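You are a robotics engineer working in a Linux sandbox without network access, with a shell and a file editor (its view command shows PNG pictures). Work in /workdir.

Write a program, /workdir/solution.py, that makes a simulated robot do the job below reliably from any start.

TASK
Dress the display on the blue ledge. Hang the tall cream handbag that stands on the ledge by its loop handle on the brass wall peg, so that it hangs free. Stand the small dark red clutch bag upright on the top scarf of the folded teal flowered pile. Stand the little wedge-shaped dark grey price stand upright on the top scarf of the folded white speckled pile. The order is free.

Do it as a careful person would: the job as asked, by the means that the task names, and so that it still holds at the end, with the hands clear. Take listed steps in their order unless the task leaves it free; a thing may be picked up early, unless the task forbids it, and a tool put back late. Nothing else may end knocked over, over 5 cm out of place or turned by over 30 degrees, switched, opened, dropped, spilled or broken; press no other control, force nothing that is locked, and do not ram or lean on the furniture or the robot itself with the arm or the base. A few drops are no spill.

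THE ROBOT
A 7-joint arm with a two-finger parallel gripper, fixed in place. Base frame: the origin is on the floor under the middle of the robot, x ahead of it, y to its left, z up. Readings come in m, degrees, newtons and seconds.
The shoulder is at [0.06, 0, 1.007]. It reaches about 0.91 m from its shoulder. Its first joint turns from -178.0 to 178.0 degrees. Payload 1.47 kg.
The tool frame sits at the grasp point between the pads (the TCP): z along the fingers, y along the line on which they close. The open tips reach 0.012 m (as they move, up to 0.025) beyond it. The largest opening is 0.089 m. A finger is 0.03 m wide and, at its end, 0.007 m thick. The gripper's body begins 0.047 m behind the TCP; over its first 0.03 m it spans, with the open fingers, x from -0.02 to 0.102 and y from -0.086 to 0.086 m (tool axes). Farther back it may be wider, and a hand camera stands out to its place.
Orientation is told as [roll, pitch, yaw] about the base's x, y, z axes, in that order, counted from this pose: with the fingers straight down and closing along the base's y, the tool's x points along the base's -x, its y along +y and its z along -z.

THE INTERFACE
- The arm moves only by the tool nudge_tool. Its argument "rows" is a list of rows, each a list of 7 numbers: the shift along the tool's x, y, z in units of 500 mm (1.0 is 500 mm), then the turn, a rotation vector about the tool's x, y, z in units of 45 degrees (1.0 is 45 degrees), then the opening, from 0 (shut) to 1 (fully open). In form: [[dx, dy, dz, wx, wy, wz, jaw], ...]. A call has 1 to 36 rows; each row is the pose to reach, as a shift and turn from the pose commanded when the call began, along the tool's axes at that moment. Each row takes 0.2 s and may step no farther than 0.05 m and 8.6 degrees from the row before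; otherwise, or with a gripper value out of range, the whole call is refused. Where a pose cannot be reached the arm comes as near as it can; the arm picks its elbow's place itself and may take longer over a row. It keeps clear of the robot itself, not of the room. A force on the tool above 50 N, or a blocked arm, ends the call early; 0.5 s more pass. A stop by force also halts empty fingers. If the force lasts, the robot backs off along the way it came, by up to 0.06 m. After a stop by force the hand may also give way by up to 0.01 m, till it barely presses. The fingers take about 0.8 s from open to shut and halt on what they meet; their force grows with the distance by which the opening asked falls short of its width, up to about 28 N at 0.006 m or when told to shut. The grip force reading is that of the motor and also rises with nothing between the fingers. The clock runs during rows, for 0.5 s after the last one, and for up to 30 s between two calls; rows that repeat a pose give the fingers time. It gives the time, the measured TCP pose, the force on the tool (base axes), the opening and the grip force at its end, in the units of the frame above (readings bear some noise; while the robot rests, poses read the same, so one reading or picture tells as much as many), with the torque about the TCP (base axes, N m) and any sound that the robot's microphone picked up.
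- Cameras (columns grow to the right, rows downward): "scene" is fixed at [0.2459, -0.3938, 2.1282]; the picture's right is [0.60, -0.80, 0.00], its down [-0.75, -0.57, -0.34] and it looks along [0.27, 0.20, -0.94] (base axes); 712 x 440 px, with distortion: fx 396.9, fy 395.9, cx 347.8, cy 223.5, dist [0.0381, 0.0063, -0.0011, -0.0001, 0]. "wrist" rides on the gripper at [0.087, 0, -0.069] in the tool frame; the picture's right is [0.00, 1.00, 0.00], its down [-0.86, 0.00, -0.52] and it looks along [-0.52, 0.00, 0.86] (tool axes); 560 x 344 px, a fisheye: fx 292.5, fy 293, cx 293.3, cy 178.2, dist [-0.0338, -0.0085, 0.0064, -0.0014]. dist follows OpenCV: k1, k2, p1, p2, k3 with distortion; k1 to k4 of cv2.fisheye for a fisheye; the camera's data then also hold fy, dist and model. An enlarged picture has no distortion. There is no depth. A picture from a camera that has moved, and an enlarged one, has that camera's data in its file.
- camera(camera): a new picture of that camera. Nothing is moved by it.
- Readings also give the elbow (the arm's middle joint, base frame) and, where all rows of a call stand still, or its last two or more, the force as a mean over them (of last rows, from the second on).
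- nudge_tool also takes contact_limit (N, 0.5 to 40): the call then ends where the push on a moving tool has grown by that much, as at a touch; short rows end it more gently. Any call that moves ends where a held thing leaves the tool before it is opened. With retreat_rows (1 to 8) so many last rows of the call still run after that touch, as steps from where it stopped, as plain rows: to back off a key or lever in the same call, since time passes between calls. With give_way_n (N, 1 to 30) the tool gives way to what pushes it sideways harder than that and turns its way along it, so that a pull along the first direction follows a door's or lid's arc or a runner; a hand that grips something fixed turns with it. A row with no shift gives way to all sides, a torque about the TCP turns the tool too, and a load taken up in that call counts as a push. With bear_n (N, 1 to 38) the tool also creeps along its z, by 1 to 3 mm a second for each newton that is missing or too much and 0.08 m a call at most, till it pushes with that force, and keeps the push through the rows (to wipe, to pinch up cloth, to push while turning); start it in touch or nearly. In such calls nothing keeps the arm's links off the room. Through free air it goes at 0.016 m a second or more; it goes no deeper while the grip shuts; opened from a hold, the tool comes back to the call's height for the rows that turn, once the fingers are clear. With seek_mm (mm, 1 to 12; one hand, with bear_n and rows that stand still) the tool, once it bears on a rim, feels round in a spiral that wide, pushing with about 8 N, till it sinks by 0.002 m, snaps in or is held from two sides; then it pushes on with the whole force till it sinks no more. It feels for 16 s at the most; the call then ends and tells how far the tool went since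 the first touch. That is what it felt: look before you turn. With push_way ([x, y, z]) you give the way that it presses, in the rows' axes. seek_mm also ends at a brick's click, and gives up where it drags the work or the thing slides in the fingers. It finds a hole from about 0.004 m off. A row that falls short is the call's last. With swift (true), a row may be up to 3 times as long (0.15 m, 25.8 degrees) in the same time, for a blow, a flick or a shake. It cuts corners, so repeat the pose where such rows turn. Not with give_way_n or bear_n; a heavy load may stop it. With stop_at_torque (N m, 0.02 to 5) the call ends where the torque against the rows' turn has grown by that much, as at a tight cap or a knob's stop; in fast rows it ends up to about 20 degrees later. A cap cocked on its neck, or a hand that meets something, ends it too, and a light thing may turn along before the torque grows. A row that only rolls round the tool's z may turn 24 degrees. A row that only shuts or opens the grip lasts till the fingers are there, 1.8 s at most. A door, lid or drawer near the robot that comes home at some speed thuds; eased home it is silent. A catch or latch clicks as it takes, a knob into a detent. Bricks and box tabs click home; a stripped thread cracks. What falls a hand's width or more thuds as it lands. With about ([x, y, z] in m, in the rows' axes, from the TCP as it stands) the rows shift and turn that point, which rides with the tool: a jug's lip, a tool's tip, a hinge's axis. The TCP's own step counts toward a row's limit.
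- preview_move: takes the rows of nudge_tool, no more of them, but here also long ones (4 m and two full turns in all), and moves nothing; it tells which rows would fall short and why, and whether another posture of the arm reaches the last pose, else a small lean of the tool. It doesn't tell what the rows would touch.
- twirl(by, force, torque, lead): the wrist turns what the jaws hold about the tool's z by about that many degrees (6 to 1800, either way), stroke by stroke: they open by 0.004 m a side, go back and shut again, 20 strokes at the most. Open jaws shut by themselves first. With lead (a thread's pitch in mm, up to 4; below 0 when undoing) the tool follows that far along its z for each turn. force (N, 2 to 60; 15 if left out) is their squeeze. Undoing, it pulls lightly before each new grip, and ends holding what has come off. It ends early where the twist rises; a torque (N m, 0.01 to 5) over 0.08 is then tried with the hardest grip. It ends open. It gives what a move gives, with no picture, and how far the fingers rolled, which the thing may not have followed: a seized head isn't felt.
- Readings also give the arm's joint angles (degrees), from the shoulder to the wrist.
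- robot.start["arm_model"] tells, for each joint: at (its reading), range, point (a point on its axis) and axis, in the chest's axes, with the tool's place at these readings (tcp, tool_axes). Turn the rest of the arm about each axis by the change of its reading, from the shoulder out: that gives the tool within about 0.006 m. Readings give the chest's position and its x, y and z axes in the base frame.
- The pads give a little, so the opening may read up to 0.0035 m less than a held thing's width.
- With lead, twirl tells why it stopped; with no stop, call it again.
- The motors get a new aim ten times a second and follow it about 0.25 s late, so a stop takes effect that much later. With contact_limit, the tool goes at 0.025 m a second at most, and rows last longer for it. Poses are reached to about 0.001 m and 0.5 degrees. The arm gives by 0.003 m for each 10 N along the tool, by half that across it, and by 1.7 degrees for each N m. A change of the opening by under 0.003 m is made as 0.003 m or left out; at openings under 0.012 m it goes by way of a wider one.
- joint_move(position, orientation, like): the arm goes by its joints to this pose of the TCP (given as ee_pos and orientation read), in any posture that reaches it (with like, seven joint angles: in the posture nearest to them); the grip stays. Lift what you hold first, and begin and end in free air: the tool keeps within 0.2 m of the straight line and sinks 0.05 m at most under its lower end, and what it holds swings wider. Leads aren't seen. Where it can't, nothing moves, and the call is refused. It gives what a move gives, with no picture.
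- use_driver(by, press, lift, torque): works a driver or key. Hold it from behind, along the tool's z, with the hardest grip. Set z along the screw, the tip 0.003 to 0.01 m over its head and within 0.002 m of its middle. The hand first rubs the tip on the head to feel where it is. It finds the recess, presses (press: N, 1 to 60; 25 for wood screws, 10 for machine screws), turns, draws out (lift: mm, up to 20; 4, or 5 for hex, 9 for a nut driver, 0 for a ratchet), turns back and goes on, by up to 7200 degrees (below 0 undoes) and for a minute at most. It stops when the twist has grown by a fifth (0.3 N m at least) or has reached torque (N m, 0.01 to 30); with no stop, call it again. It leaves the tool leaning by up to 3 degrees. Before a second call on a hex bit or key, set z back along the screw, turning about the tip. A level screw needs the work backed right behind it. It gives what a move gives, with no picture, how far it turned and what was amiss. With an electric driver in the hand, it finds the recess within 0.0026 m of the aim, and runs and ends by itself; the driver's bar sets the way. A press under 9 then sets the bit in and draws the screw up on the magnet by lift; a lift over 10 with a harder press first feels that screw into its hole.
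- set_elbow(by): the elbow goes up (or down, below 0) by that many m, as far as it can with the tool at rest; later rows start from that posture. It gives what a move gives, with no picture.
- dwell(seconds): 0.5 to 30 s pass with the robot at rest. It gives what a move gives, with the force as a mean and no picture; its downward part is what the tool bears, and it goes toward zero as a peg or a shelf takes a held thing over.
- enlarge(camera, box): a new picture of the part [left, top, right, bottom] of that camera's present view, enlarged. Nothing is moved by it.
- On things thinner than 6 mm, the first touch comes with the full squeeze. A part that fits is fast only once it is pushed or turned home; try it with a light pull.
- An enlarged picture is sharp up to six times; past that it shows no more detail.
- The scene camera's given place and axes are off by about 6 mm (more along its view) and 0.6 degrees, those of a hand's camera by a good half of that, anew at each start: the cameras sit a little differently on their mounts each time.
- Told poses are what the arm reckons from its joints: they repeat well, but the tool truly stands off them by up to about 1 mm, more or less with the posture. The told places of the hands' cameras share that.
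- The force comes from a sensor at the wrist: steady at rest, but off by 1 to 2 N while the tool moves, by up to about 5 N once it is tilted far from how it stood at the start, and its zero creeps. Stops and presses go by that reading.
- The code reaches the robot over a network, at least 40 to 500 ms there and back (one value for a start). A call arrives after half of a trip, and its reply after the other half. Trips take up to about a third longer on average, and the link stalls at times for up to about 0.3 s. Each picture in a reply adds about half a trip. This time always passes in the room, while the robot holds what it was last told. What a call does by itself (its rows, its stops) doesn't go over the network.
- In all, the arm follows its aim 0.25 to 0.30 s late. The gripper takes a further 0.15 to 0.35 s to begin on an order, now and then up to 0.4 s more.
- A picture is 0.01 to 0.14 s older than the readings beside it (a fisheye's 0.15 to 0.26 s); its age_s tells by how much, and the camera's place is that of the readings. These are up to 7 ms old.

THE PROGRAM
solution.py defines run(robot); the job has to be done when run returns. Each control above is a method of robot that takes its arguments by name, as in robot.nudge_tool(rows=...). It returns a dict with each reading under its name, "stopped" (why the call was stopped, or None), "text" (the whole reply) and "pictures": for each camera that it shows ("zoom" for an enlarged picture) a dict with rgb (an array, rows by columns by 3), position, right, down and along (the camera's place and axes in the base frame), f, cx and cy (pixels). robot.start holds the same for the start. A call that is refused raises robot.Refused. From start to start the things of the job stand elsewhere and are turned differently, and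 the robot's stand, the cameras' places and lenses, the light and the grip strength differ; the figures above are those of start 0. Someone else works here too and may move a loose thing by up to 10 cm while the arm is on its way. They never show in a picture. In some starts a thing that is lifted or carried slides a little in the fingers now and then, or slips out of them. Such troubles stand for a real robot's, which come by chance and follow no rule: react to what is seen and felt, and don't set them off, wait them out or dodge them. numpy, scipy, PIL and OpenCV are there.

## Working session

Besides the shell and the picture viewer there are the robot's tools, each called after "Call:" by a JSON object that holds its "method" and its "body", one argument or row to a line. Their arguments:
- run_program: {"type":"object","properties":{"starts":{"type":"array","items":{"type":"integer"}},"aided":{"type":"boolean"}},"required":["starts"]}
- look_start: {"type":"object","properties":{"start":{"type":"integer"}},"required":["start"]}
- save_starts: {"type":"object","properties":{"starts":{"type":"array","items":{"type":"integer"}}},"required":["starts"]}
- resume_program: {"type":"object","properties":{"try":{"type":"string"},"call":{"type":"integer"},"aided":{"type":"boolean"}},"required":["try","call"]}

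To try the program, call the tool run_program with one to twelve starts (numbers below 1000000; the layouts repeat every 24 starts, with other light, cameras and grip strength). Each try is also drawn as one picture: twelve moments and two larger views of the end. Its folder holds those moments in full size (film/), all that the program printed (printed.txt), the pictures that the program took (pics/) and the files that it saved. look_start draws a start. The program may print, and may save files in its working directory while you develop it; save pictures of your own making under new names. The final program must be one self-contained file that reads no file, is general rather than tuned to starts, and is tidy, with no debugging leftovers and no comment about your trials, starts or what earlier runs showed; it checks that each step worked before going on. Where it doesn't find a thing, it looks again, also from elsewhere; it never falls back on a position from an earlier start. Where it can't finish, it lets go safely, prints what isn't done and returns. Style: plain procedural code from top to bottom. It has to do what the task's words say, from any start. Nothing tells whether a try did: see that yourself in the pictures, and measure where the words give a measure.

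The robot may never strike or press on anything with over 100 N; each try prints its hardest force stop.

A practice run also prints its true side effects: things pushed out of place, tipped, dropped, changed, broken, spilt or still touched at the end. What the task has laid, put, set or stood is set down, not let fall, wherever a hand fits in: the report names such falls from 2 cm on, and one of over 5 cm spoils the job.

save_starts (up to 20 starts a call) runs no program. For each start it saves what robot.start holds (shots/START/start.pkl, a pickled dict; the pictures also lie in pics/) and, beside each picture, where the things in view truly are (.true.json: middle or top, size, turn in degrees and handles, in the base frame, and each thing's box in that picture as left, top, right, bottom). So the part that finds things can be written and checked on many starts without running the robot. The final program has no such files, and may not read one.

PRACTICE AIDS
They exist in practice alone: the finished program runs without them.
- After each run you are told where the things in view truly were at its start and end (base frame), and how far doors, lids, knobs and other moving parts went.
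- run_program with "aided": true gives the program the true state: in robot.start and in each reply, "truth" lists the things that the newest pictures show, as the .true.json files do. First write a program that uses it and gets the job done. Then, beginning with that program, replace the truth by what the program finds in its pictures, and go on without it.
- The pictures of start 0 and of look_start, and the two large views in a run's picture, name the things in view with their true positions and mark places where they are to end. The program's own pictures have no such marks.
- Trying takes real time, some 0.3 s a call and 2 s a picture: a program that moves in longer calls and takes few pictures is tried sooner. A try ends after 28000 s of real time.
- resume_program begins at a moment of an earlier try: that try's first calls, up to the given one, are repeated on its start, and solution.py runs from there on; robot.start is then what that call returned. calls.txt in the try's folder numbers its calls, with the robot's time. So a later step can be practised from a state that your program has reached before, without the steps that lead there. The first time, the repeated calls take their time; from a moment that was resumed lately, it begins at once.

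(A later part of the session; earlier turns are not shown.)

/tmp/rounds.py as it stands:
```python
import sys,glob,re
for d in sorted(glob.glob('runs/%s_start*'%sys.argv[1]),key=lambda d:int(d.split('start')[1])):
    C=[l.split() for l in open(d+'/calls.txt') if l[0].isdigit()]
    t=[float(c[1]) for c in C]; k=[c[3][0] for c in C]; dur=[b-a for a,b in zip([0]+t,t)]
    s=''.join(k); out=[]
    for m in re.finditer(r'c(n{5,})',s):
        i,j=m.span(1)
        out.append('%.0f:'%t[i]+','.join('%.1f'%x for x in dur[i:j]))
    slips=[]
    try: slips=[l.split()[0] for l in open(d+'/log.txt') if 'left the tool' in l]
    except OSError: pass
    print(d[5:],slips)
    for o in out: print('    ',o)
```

View /workdir/v/ends048.png

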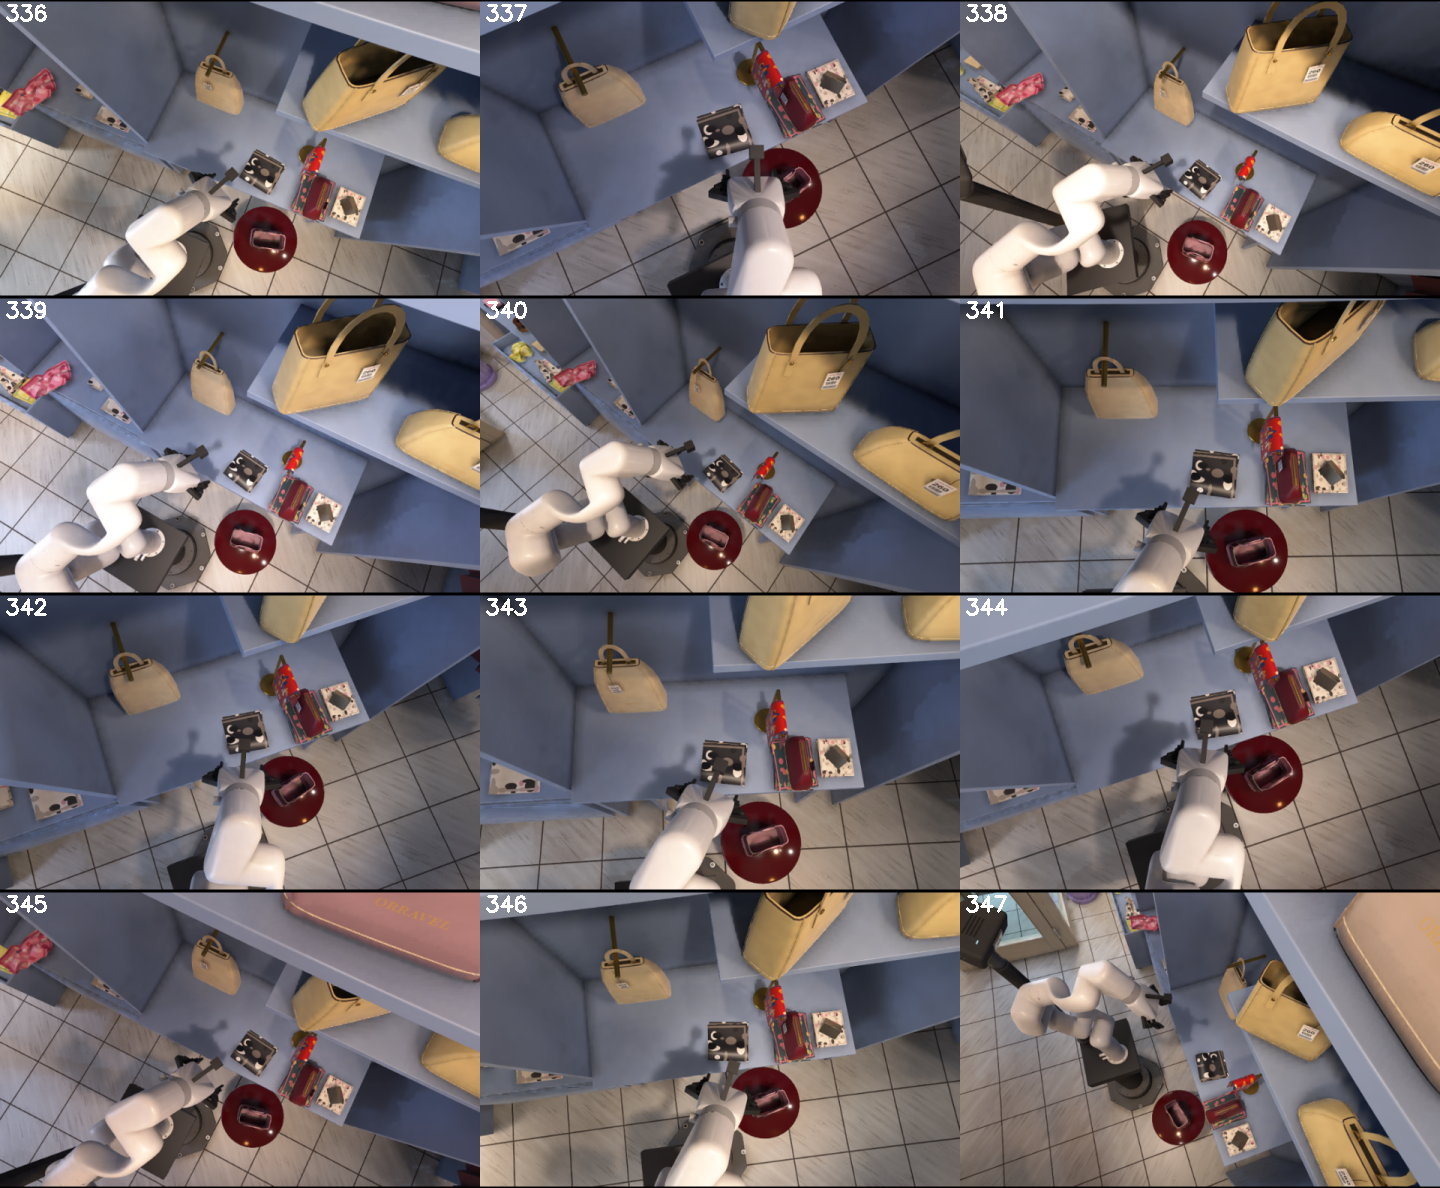

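Call:
{"method": "run_program", "body": {
  "starts": [348,349,350,351,352,353,354,355,356,357,358,359],
  "aided": false
}}

```text
start 348: the program ran to its end; ended at 369 s after 107 calls; force stops 0; side effects: none; picture: runs/049_start348/film.png
truly, at the start (base frame, m): handbag middle [0.552, 0.215, 1.048], turned -111.0 degrees; brass scarf peg top [0.76, 0.1, 1.28], turned 0.0 degrees; price stand middle [0.692, -0.183, 0.886], turned -57.0 degrees; folded scarf middle [0.53, -0.555, 0.885], turned -2.0 degrees; clutch bag middle [0.559, -0.015, 0.92], turned -158.0 degrees; folded scarf middle [0.511, -0.41, 0.905], turned 4.0 degrees
truly, at the end (base frame, m): handbag middle [0.744, 0.1, 1.122], turned -90.0 degrees; brass scarf peg top [0.76, 0.1, 1.28], turned 0.0 degrees; price stand middle [0.529, -0.556, 0.906], turned -142.0 degrees; folded scarf middle [0.53, -0.555, 0.885], turned -2.0 degrees; clutch bag middle [0.515, -0.407, 0.96], turned -179.0 degrees; folded scarf middle [0.511, -0.41, 0.905], turned 4.0 degrees; silk scarf middle [0.598, -0.339, 1.039], its own corners [[0.545, -0.358, 0.956], [0.645, -0.356, 0.954], [0.651, -0.32, 0.958], [0.551, -0.322, 0.957]], 14% lying open; tote bag middle [0.63, -0.3, 1.664], turned -49.0 degrees
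The display is dressed.

start 349: the program ran to its end; ended at 1275 s after 389 calls; force stops 0; side effects: none; picture: runs/049_start349/film.png
truly, at the start (base frame, m): handbag middle [0.526, 0.114, 1.048], turned -111.0 degrees; brass scarf peg top [0.76, 0.05, 1.28], turned 0.0 degrees; price stand middle [0.728, -0.161, 0.886], turned 6.0 degrees; folded scarf middle [0.53, -0.605, 0.885], turned -2.0 degrees; clutch bag middle [0.54, -0.09, 0.92], turned 0.0 degrees; folded scarf middle [0.511, -0.46, 0.905], turned 4.0 degrees
truly, at the end (base frame, m): handbag middle [0.746, 0.05, 1.122], turned -90.0 degrees; brass scarf peg top [0.76, 0.05, 1.28], turned 0.0 degrees; price stand middle [0.528, -0.608, 0.906], turned 38.0 degrees; folded scarf middle [0.53, -0.605, 0.885], turned -2.0 degrees; clutch bag middle [0.506, -0.469, 0.96], turned 2.0 degrees; folded scarf middle [0.511, -0.46, 0.905], turned 4.0 degrees; silk scarf middle [0.598, -0.389, 1.039], its own corners [[0.545, -0.408, 0.956], [0.645, -0.406, 0.954], [0.651, -0.37, 0.958], [0.551, -0.372, 0.957]], 14% lying open
The display is dressed.

start 350: the program ran to its end; ended at 398 s after 114 calls; force stops 0; side effects: none; picture: runs/049_start350/film.png
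truly, at the start (base frame, m): handbag middle [0.503, 0.148, 1.048], turned 128.0 degrees; brass scarf peg top [0.71, 0.05, 1.28], turned 0.0 degrees; price stand middle [0.732, -0.173, 0.886], turned -38.0 degrees; folded scarf middle [0.48, -0.605, 0.885], turned -2.0 degrees; clutch bag middle [0.497, -0.054, 0.92], turned 1.0 degrees; folded scarf middle [0.461, -0.46, 0.905], turned 4.0 degrees
truly, at the end (base frame, m): handbag middle [0.695, 0.05, 1.122], turned 90.0 degrees; brass scarf peg top [0.71, 0.05, 1.28], turned 0.0 degrees; price stand middle [0.48, -0.606, 0.906], turned -127.0 degrees; folded scarf middle [0.48, -0.605, 0.885], turned -2.0 degrees; clutch bag middle [0.457, -0.467, 0.96], turned 1.0 degrees; folded scarf middle [0.461, -0.46, 0.905], turned 4.0 degrees; silk scarf middle [0.548, -0.389, 1.039], its own corners [[0.495, -0.408, 0.956], [0.595, -0.406, 0.954], [0.601, -0.37, 0.958], [0.501, -0.372, 0.957]], 14% lying open; tote bag middle [0.58, -0.35, 1.664], turned -49.0 degrees
The display is dressed.

start 351: the program ran to its end; ended at 587 s after 190 calls; force stops 0; side effects: none; picture: runs/049_start351/film.png
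truly, at the start (base frame, m): handbag middle [0.533, 0.184, 1.048], turned -96.0 degrees; brass scarf peg top [0.81, 0.1, 1.28], turned 0.0 degrees; price stand middle [0.771, -0.185, 0.886], turned 33.0 degrees; folded scarf middle [0.58, -0.555, 0.885], turned -2.0 degrees; clutch bag middle [0.649, -0.042, 0.92], turned 7.0 degrees; folded scarf middle [0.561, -0.41, 0.905], turned 4.0 degrees
truly, at the end (base frame, m): handbag middle [0.797, 0.1, 1.122], turned -90.0 degrees; brass scarf peg top [0.81, 0.1, 1.28], turned 0.0 degrees; price stand middle [0.58, -0.558, 0.906], turned 38.0 degrees; folded scarf middle [0.58, -0.555, 0.885], turned -2.0 degrees; clutch bag middle [0.558, -0.417, 0.96], turned 2.0 degrees; folded scarf middle [0.561, -0.41, 0.905], turned 4.0 degrees; silk scarf middle [0.648, -0.339, 1.039], its own corners [[0.595, -0.358, 0.956], [0.695, -0.356, 0.954], [0.701, -0.32, 0.958], [0.601, -0.322, 0.957]], 14% lying open
The display is dressed.

start 352: the program ran to its end; ended at 494 s after 128 calls; force stops 0; side effects: none; picture: runs/049_start352/film.png
truly, at the start (base frame, m): handbag middle [0.501, -0.033, 1.048], turned 9.0 degrees; brass scarf peg top [0.76, 0.0, 1.28], turned 0.0 degrees; price stand middle [0.739, -0.265, 0.886], turned -140.0 degrees; folded scarf middle [0.53, -0.655, 0.885], turned -2.0 degrees; clutch bag middle [0.54, -0.14, 0.92], turned 0.0 degrees; folded scarf middle [0.511, -0.51, 0.905], turned 4.0 degrees
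truly, at the end (base frame, m): handbag middle [0.745, 0.0, 1.122], turned 90.0 degrees; brass scarf peg top [0.76, 0.0, 1.28], turned 0.0 degrees; price stand middle [0.531, -0.657, 0.906], turned -142.0 degrees; folded scarf middle [0.53, -0.655, 0.885], turned -2.0 degrees; clutch bag middle [0.517, -0.506, 0.96], turned 174.0 degrees; folded scarf middle [0.511, -0.51, 0.905], turned 4.0 degrees
The display is dressed.

start 353: the program ran to its end; ended at 437 s after 122 calls; force stops 0; side effects: none; picture: runs/049_start353/film.png
truly, at the start (base frame, m): handbag middle [0.612, 0.135, 1.048], turned -71.0 degrees; price stand middle [0.793, -0.211, 0.886], turned -120.0 degrees; folded scarf middle [0.53, -0.605, 0.885], turned -2.0 degrees; clutch bag middle [0.544, -0.068, 0.92], turned 151.0 degrees; folded scarf middle [0.511, -0.46, 0.905], turned 4.0 degrees
truly, at the end (base frame, m): handbag middle [0.746, 0.05, 1.122], turned -90.0 degrees; price stand middle [0.531, -0.607, 0.906], turned -142.0 degrees; folded scarf middle [0.53, -0.605, 0.885], turned -2.0 degrees; clutch bag middle [0.517, -0.457, 0.96], turned -178.0 degrees; folded scarf middle [0.511, -0.46, 0.905], turned 4.0 degrees; silk scarf middle [0.598, -0.389, 1.039], its own corners [[0.545, -0.408, 0.956], [0.645, -0.406, 0.954], [0.651, -0.37, 0.958], [0.551, -0.372, 0.957]], 14% lying open
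The display is dressed.

start 354: the program ran to its end; ended at 648 s after 211 calls; force stops 0; side effects: none; picture: runs/049_start354/film.png
truly, at the start (base frame, m): handbag middle [0.47, 0.167, 1.048], turned 101.0 degrees; brass scarf peg top [0.76, 0.05, 1.28], turned 0.0 degrees; price stand middle [0.729, -0.175, 0.886], turned 154.0 degrees; folded scarf middle [0.53, -0.605, 0.885], turned -2.0 degrees; clutch bag middle [0.54, -0.09, 0.92], turned 0.0 degrees; folded scarf middle [0.511, -0.46, 0.905], turned 4.0 degrees
truly, at the end (base frame, m): handbag middle [0.748, 0.05, 1.122], turned 90.0 degrees; brass scarf peg top [0.76, 0.05, 1.28], turned 0.0 degrees; price stand middle [0.534, -0.609, 0.906], turned 38.0 degrees; folded scarf middle [0.53, -0.605, 0.885], turned -2.0 degrees; clutch bag middle [0.509, -0.466, 0.96], turned 2.0 degrees; folded scarf middle [0.511, -0.46, 0.905], turned 4.0 degrees; silk scarf middle [0.598, -0.389, 1.039], its own corners [[0.545, -0.408, 0.956], [0.645, -0.406, 0.954], [0.651, -0.37, 0.958], [0.551, -0.372, 0.957]], 14% lying open
The display is dressed.

start 355: the program ran to its end; ended at 401 s after 125 calls; force stops 0; side effects: none; picture: runs/049_start355/film.png
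truly, at the start (base frame, m): handbag middle [0.61, 0.108, 1.048], turned 172.0 degrees; brass scarf peg top [0.81, 0.1, 1.28], turned 0.0 degrees; price stand middle [0.829, -0.114, 0.886], turned -159.0 degrees; folded scarf middle [0.58, -0.555, 0.885], turned -2.0 degrees; clutch bag middle [0.59, -0.04, 0.92], turned 0.0 degrees; folded scarf middle [0.561, -0.41, 0.905], turned 4.0 degrees
truly, at the end (base frame, m): handbag middle [0.796, 0.1, 1.122], turned -90.0 degrees; brass scarf peg top [0.81, 0.1, 1.28], turned 0.0 degrees; price stand middle [0.58, -0.555, 0.906], turned -143.0 degrees; folded scarf middle [0.58, -0.555, 0.885], turned -2.0 degrees; clutch bag middle [0.559, -0.416, 0.96], turned 2.0 degrees; folded scarf middle [0.561, -0.41, 0.905], turned 4.0 degrees; silk scarf middle [0.648, -0.339, 1.039], its own corners [[0.595, -0.358, 0.956], [0.695, -0.356, 0.954], [0.701, -0.32, 0.958], [0.601, -0.322, 0.957]], 14% lying open
The display is dressed.

start 356: the program ran to its end; ended at 326 s after 106 calls; force stops 0; side effects: none; picture: runs/049_start356/film.png
truly, at the start (base frame, m): handbag middle [0.583, 0.101, 1.048], turned 78.0 degrees; brass scarf peg top [0.81, 0.05, 1.28], turned 0.0 degrees; price stand middle [0.745, -0.143, 0.886], turned -128.0 degrees; folded scarf middle [0.58, -0.605, 0.885], turned -2.0 degrees; clutch bag middle [0.59, -0.09, 0.92], turned 0.0 degrees; folded scarf middle [0.561, -0.46, 0.905], turned 4.0 degrees
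truly, at the end (base frame, m): handbag middle [0.797, 0.05, 1.122], turned 90.0 degrees; brass scarf peg top [0.81, 0.05, 1.28], turned 0.0 degrees; price stand middle [0.581, -0.607, 0.906], turned -143.0 degrees; folded scarf middle [0.58, -0.605, 0.885], turned -2.0 degrees; clutch bag middle [0.559, -0.466, 0.96], turned 3.0 degrees; folded scarf middle [0.561, -0.46, 0.905], turned 4.0 degrees
The display is dressed.

start 357: the program ran to its end; ended at 438 s after 133 calls; force stops 0; side effects: none; picture: runs/049_start357/film.png
truly, at the start (base frame, m): handbag middle [0.6, 0.118, 1.048], turned -150.0 degrees; brass scarf peg top [0.76, 0.05, 1.28], turned 0.0 degrees; price stand middle [0.72, -0.21, 0.886], turned 65.0 degrees; folded scarf middle [0.53, -0.605, 0.885], turned -2.0 degrees; clutch bag middle [0.526, -0.064, 0.92], turned -172.0 degrees; folded scarf middle [0.511, -0.46, 0.905], turned 4.0 degrees
truly, at the end (base frame, m): handbag middle [0.745, 0.05, 1.122], turned -90.0 degrees; brass scarf peg top [0.76, 0.05, 1.28], turned 0.0 degrees; price stand middle [0.53, -0.606, 0.906], turned 37.0 degrees; folded scarf middle [0.53, -0.605, 0.885], turned -2.0 degrees; clutch bag middle [0.517, -0.458, 0.96], turned -178.0 degrees; folded scarf middle [0.511, -0.46, 0.905], turned 4.0 degrees; silk scarf middle [0.598, -0.389, 1.039], its own corners [[0.545, -0.408, 0.956], [0.645, -0.406, 0.954], [0.651, -0.37, 0.958], [0.551, -0.372, 0.957]], 14% lying open
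The display is dressed.

start 358: the program ran to its end; ended at 344 s after 106 calls; force stops 0; side effects: none; picture: runs/049_start358/film.png
truly, at the start (base frame, m): handbag middle [0.597, 0.128, 1.048], turned -124.0 degrees; brass scarf peg top [0.76, 0.1, 1.28], turned 0.0 degrees; price stand middle [0.683, -0.081, 0.886], turned 58.0 degrees; folded scarf middle [0.53, -0.555, 0.885], turned -2.0 degrees; clutch bag middle [0.54, -0.04, 0.92], turned 0.0 degrees; folded scarf middle [0.511, -0.41, 0.905], turned 4.0 degrees
truly, at the end (base frame, m): handbag middle [0.745, 0.1, 1.122], turned -90.0 degrees; brass scarf peg top [0.76, 0.1, 1.28], turned 0.0 degrees; price stand middle [0.529, -0.562, 0.906], turned 34.0 degrees; folded scarf middle [0.53, -0.555, 0.885], turned -2.0 degrees; clutch bag middle [0.507, -0.419, 0.96], turned 1.0 degrees; folded scarf middle [0.511, -0.41, 0.905], turned 4.0 degrees; silk scarf middle [0.598, -0.339, 1.039], its own corners [[0.545, -0.358, 0.956], [0.645, -0.356, 0.954], [0.651, -0.32, 0.958], [0.551, -0.322, 0.957]], 14% lying open; tote bag middle [0.63, -0.3, 1.664], turned -49.0 degrees
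The display is dressed.

start 359: the program ran to its end; ended at 372 s after 111 calls; force stops 0; side effects: none; picture: runs/049_start359/film.png
truly, at the start (base frame, m): handbag middle [0.477, 0.085, 1.048], turned 41.0 degrees; brass scarf peg top [0.71, 0.05, 1.28], turned 0.0 degrees; price stand middle [0.694, -0.158, 0.886], turned -166.0 degrees; folded scarf middle [0.48, -0.605, 0.885], turned -2.0 degrees; clutch bag middle [0.541, -0.097, 0.92], turned 1.0 degrees; folded scarf middle [0.461, -0.46, 0.905], turned 4.0 degrees; tote bag middle [0.58, -0.35, 1.664], turned -49.0 degrees
truly, at the end (base frame, m): handbag middle [0.694, 0.05, 1.122], turned 90.0 degrees; brass scarf peg top [0.71, 0.05, 1.28], turned 0.0 degrees; price stand middle [0.481, -0.618, 0.906], turned -146.0 degrees; folded scarf middle [0.48, -0.605, 0.885], turned -2.0 degrees; clutch bag middle [0.46, -0.469, 0.96], turned 1.0 degrees; folded scarf middle [0.461, -0.46, 0.905], turned 4.0 degrees; silk scarf middle [0.548, -0.389, 1.039], its own corners [[0.495, -0.408, 0.956], [0.595, -0.406, 0.954], [0.601, -0.37, 0.958], [0.501, -0.372, 0.957]], 14% lying open; tote bag middle [0.58, -0.35, 1.664], turned -49.0 degrees
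The display is dressed.
```

```bash
cd /workdir && python3 /tmp/rounds.py 049 | awk '/^049/{p=($1~/349|351|352|354|355|357|353/)} p'; python3 - <<'EOF'
import glob,cv2,numpy as np
T=[]
for s in range(348,360):
    t=cv2.imread(sorted(glob.glob(f'runs/049_start{s}/film/*.png'))[-1])
    t=cv2.resize(t,(480,297),interpolation=cv2.INTER_AREA); cv2.putText(t,str(s),(5,20),0,0.7,(255,255,255),2); T.append(t)
cv2.imwrite('v/ends049.png',np.vstack([np.hstack(T[i:i+3]) for i in range(0,12,3)]))
EOF
```

```text
049_start349 []
     103:2.2,1.5,4.1,1.0,1.1,2.4,4.9
     188:2.3,1.5,6.3,5.2,2.4,1.6,2.5,5.6,5.3
     288:2.2,2.3,1.4,1.2,1.0,2.5,3.6
     369:2.5,1.8,5.7,4.7,3.0,1.7,2.4,5.0,4.6
     462:0.9,4.8,2.8,1.3,2.6
     476:2.4,1.1,2.2,5.4,5.3
     550:0.9,3.9,1.6,1.5,1.0,2.1,5.7,5.6
     634:1.0,3.8,1.8,1.5,1.1,2.0,5.9,5.7
     718:1.0,3.8,2.1,1.2,1.3
     729:2.6,0.9,1.1,2.0,5.7,5.6
     894:0.9,3.1,2.2,6.6,1.9,2.0,2.7,4.5
     992:1.0,3.0,1.9,6.0,1.9,1.8,2.7,7.6,7.5
     1099:1.0,3.0,1.9,6.0,6.1,6.0,1.6,1.6,2.7,7.0,6.8
     1197:3.7,3.2,1.9,1.2,3.5
     1209:2.5,4.5,1.8,1.5,2.2,5.8,5.4,3.6
049_start351 []
     86:2.4,1.5,6.6,5.7,2.0,1.5,2.5,5.8,5.3
     174:2.0,2.0,9.3,7.5,2.6,1.7,2.5,5.7,5.5
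     264:2.0,3.3,2.5,1.3,2.3,1.1,1.1,2.1,5.9,5.7
     351:1.0,4.0,2.1,1.5,1.1,2.1,6.2,6.0
     431:1.0,3.9,1.9,1.3,1.7,1.1,1.1,2.1,5.7,5.7
     511:1.0,3.9,2.1,1.3,2.1
     523:2.6,4.5,1.8,1.7,2.1,5.7,5.5
049_start352 []
     104:2.8,1.9,6.8,5.9,2.8,1.8,2.9,6.6,6.2
     304:2.9,2.3,4.4,8.1,6.5,6.3,3.3,2.0,2.9,5.8
     405:2.0,3.7,2.3,1.5,6.1
     422:3.1,4.8,2.2,2.0,2.8,5.1,4.8
049_start353 []
     145:2.6,1.7,6.9,5.7,2.8,1.8,2.7,6.8,5.9
     249:2.8,2.1,3.2,8.7,7.6,3.2,1.9,2.6,5.6,5.6
     353:1.2,4.1,2.3,1.6,3.2
     368:2.9,4.7,1.9,1.9,2.3,6.2,5.8
049_start354 []
     84:2.5,2.1,2.1,5.0,4.6
     158:2.2,1.5,3.1,1.1,1.2,2.5,8.0
     236:2.4,1.5,4.9,1.2,1.1,2.5,5.1
     315:2.4,1.5,7.6,6.6,2.5,1.7,2.5,6.8
     400:2.4,1.9,5.8,4.5,3.0,1.7,2.5,7.4
     484:1.1,4.0,1.9,1.5,0.6,1.2,1.1,2.3,6.5,6.3
     572:1.1,4.0,2.1,1.4,4.8
     587:2.6,4.6,1.7,1.5,2.5,5.4,5.2
049_start355 []
     80:2.3,1.9,8.3,7.1,3.1,1.5,2.5,7.6,3.3
     164:1.0,3.1,2.3,1.1,2.6,6.0,5.4
     240:2.3,1.5,7.3,6.3,2.4,1.5,2.5,6.0,5.6
     319:1.0,3.7,2.0,1.3,6.5
     335:2.6,4.4,1.8,1.6,2.3,4.7,4.5
049_start357 []
     84:2.5,1.5,3.9,1.2,1.2,2.5,7.1
     161:2.3,1.5,6.3,5.4,2.0,1.6,2.6,8.2
     251:2.7,2.0,6.9,5.8,5.8,3.1,1.8,2.5,6.5,6.2,5.0
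     354:3.1,3.2,2.0,1.4,4.7
     368:2.7,4.6,1.9,1.6,2.2,6.8,6.6,3.8
```

View /workdir/runs/049_start349/film.png

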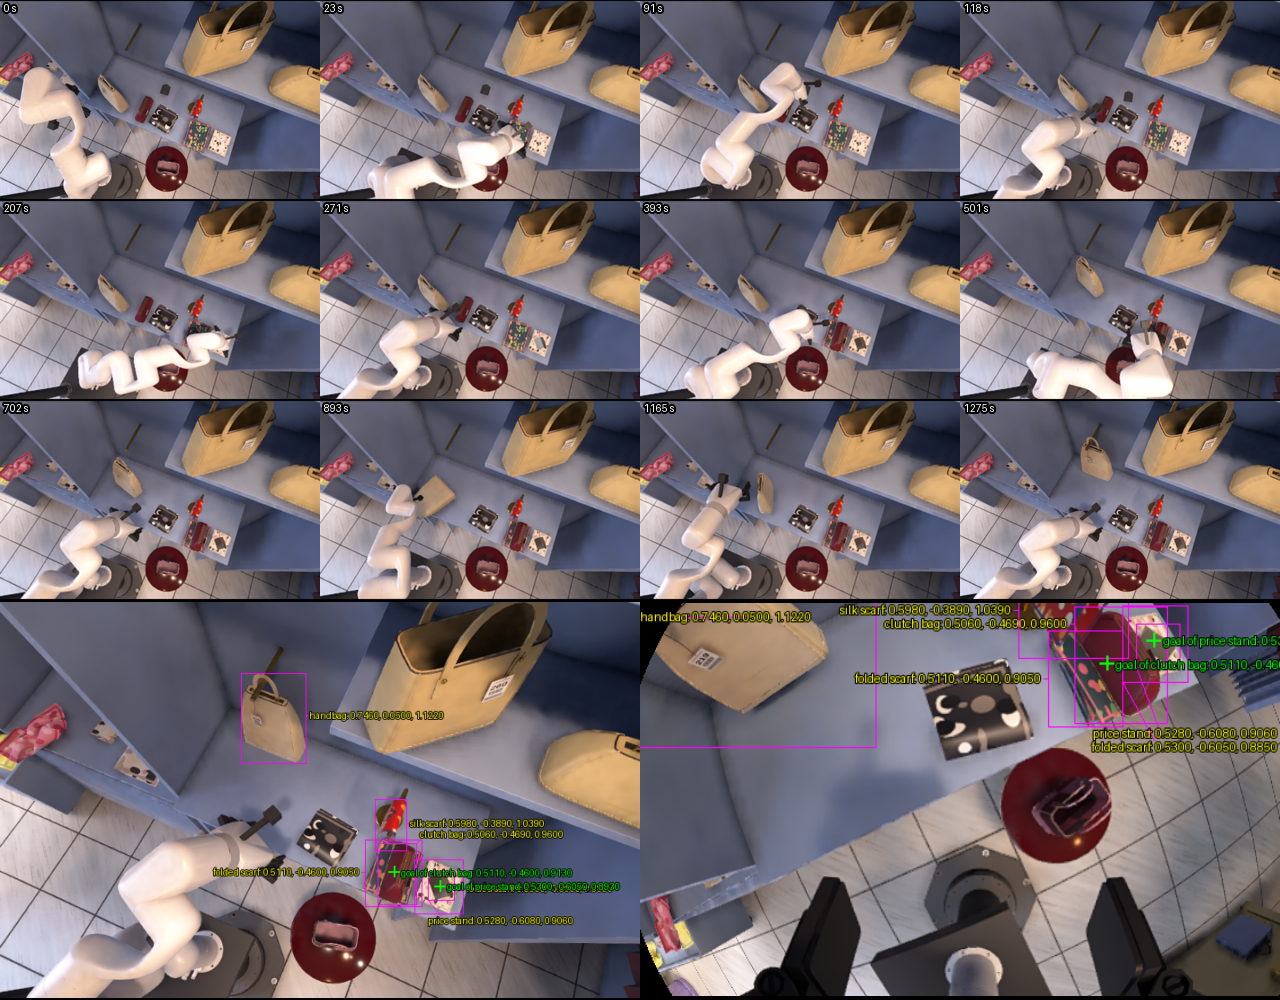

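View /workdir/v/ends049.png

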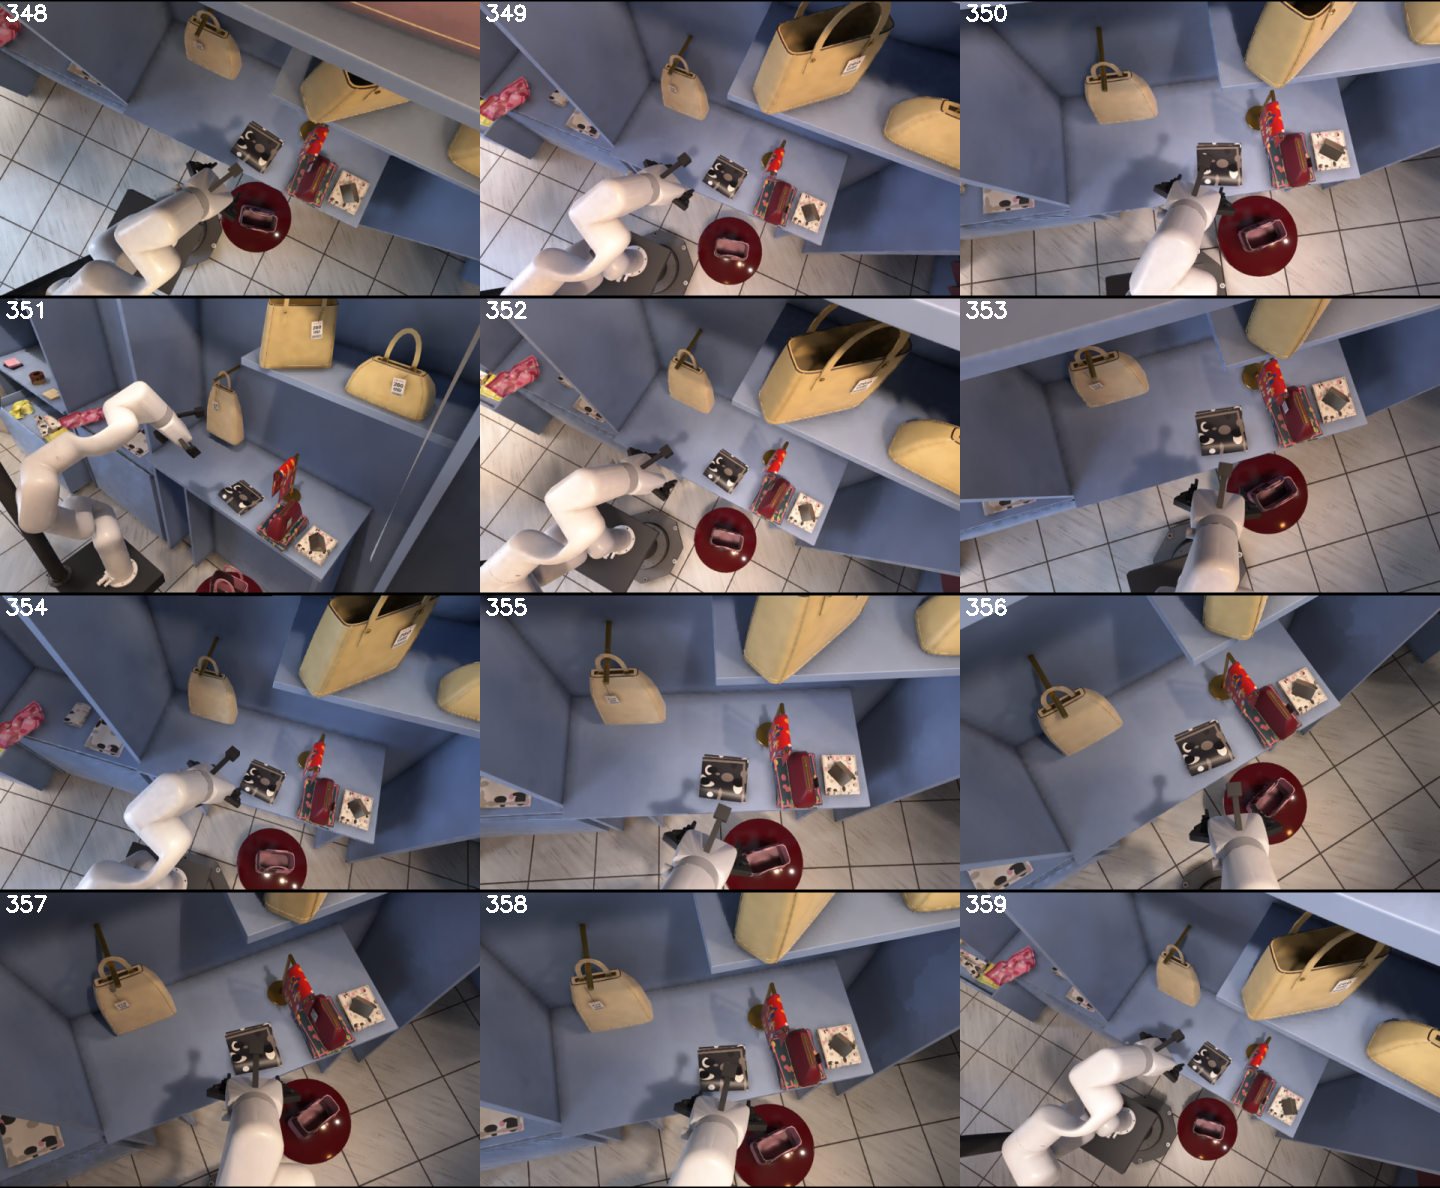

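```bash
cd /workdir && python3 /tmp/rounds.py 049 | awk '/^049/{p=($1~/348|350|356|358|359/)} p'; cmp solution.py runs/049_start359/solution.py && cmp solution.py runs/048_start336/solution.py && echo "tested file in place"; grep -nE "open\(|pickle|truth|print\(|^import|^from" solution.py
```

```text
049_start348 []
     95:2.7,1.8,7.1,5.7,2.7,2.0,2.8,6.6
     186:2.8,2.2,6.5,5.5,3.3,2.0,2.8,5.7,5.2
     283:2.4,3.6,2.4,1.5,3.6
     298:3.2,4.8,2.2,2.0,2.4,6.0,6.0
049_start350 []
     95:2.7,1.7,8.2,6.9,2.7,1.9,2.7,6.2,5.9
     204:3.1,2.1,7.3,6.1,6.1,3.2,1.9,2.7,5.2,4.9
     308:1.3,4.1,2.1,1.5,4.3
     323:2.9,4.7,2.2,1.8,2.3,6.2,6.1
049_start356 []
     88:2.8,1.9,5.9,4.6,3.1,1.6,2.5,7.6
     172:2.3,1.5,6.9,5.7,2.3,1.7,2.5,6.7
     256:2.2,3.2,1.6,1.3,2.5
     267:2.6,4.4,1.8,1.7,2.1,5.6,5.3
049_start358 []
     91:2.2,1.5,7.0,5.7,2.7,1.7,2.6,6.5,3.4
     176:2.3,1.9,6.5,5.6,3.0,1.7,2.5,4.8,4.3
     260:2.1,3.3,1.9,1.4,2.3
     272:2.8,4.5,2.0,1.7,2.1,5.8,5.7
049_start359 []
     94:2.3,1.5,7.0,5.7,2.4,1.4,2.5,5.2,4.9
     194:2.5,1.8,6.8,5.7,3.0,1.7,2.5,5.5,5.0
     293:0.9,4.0,1.6,1.3,2.6
     305:2.8,4.4,2.1,1.6,2.3,5.9,5.6,5.2
tested file in place
7:from itertools import product
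9:import cv2
10:import numpy as np
11:from scipy.spatial.transform import Rotation
1343:    print("Not done: " + ", ".join(todo) if todo else "The display is dressed.")
```

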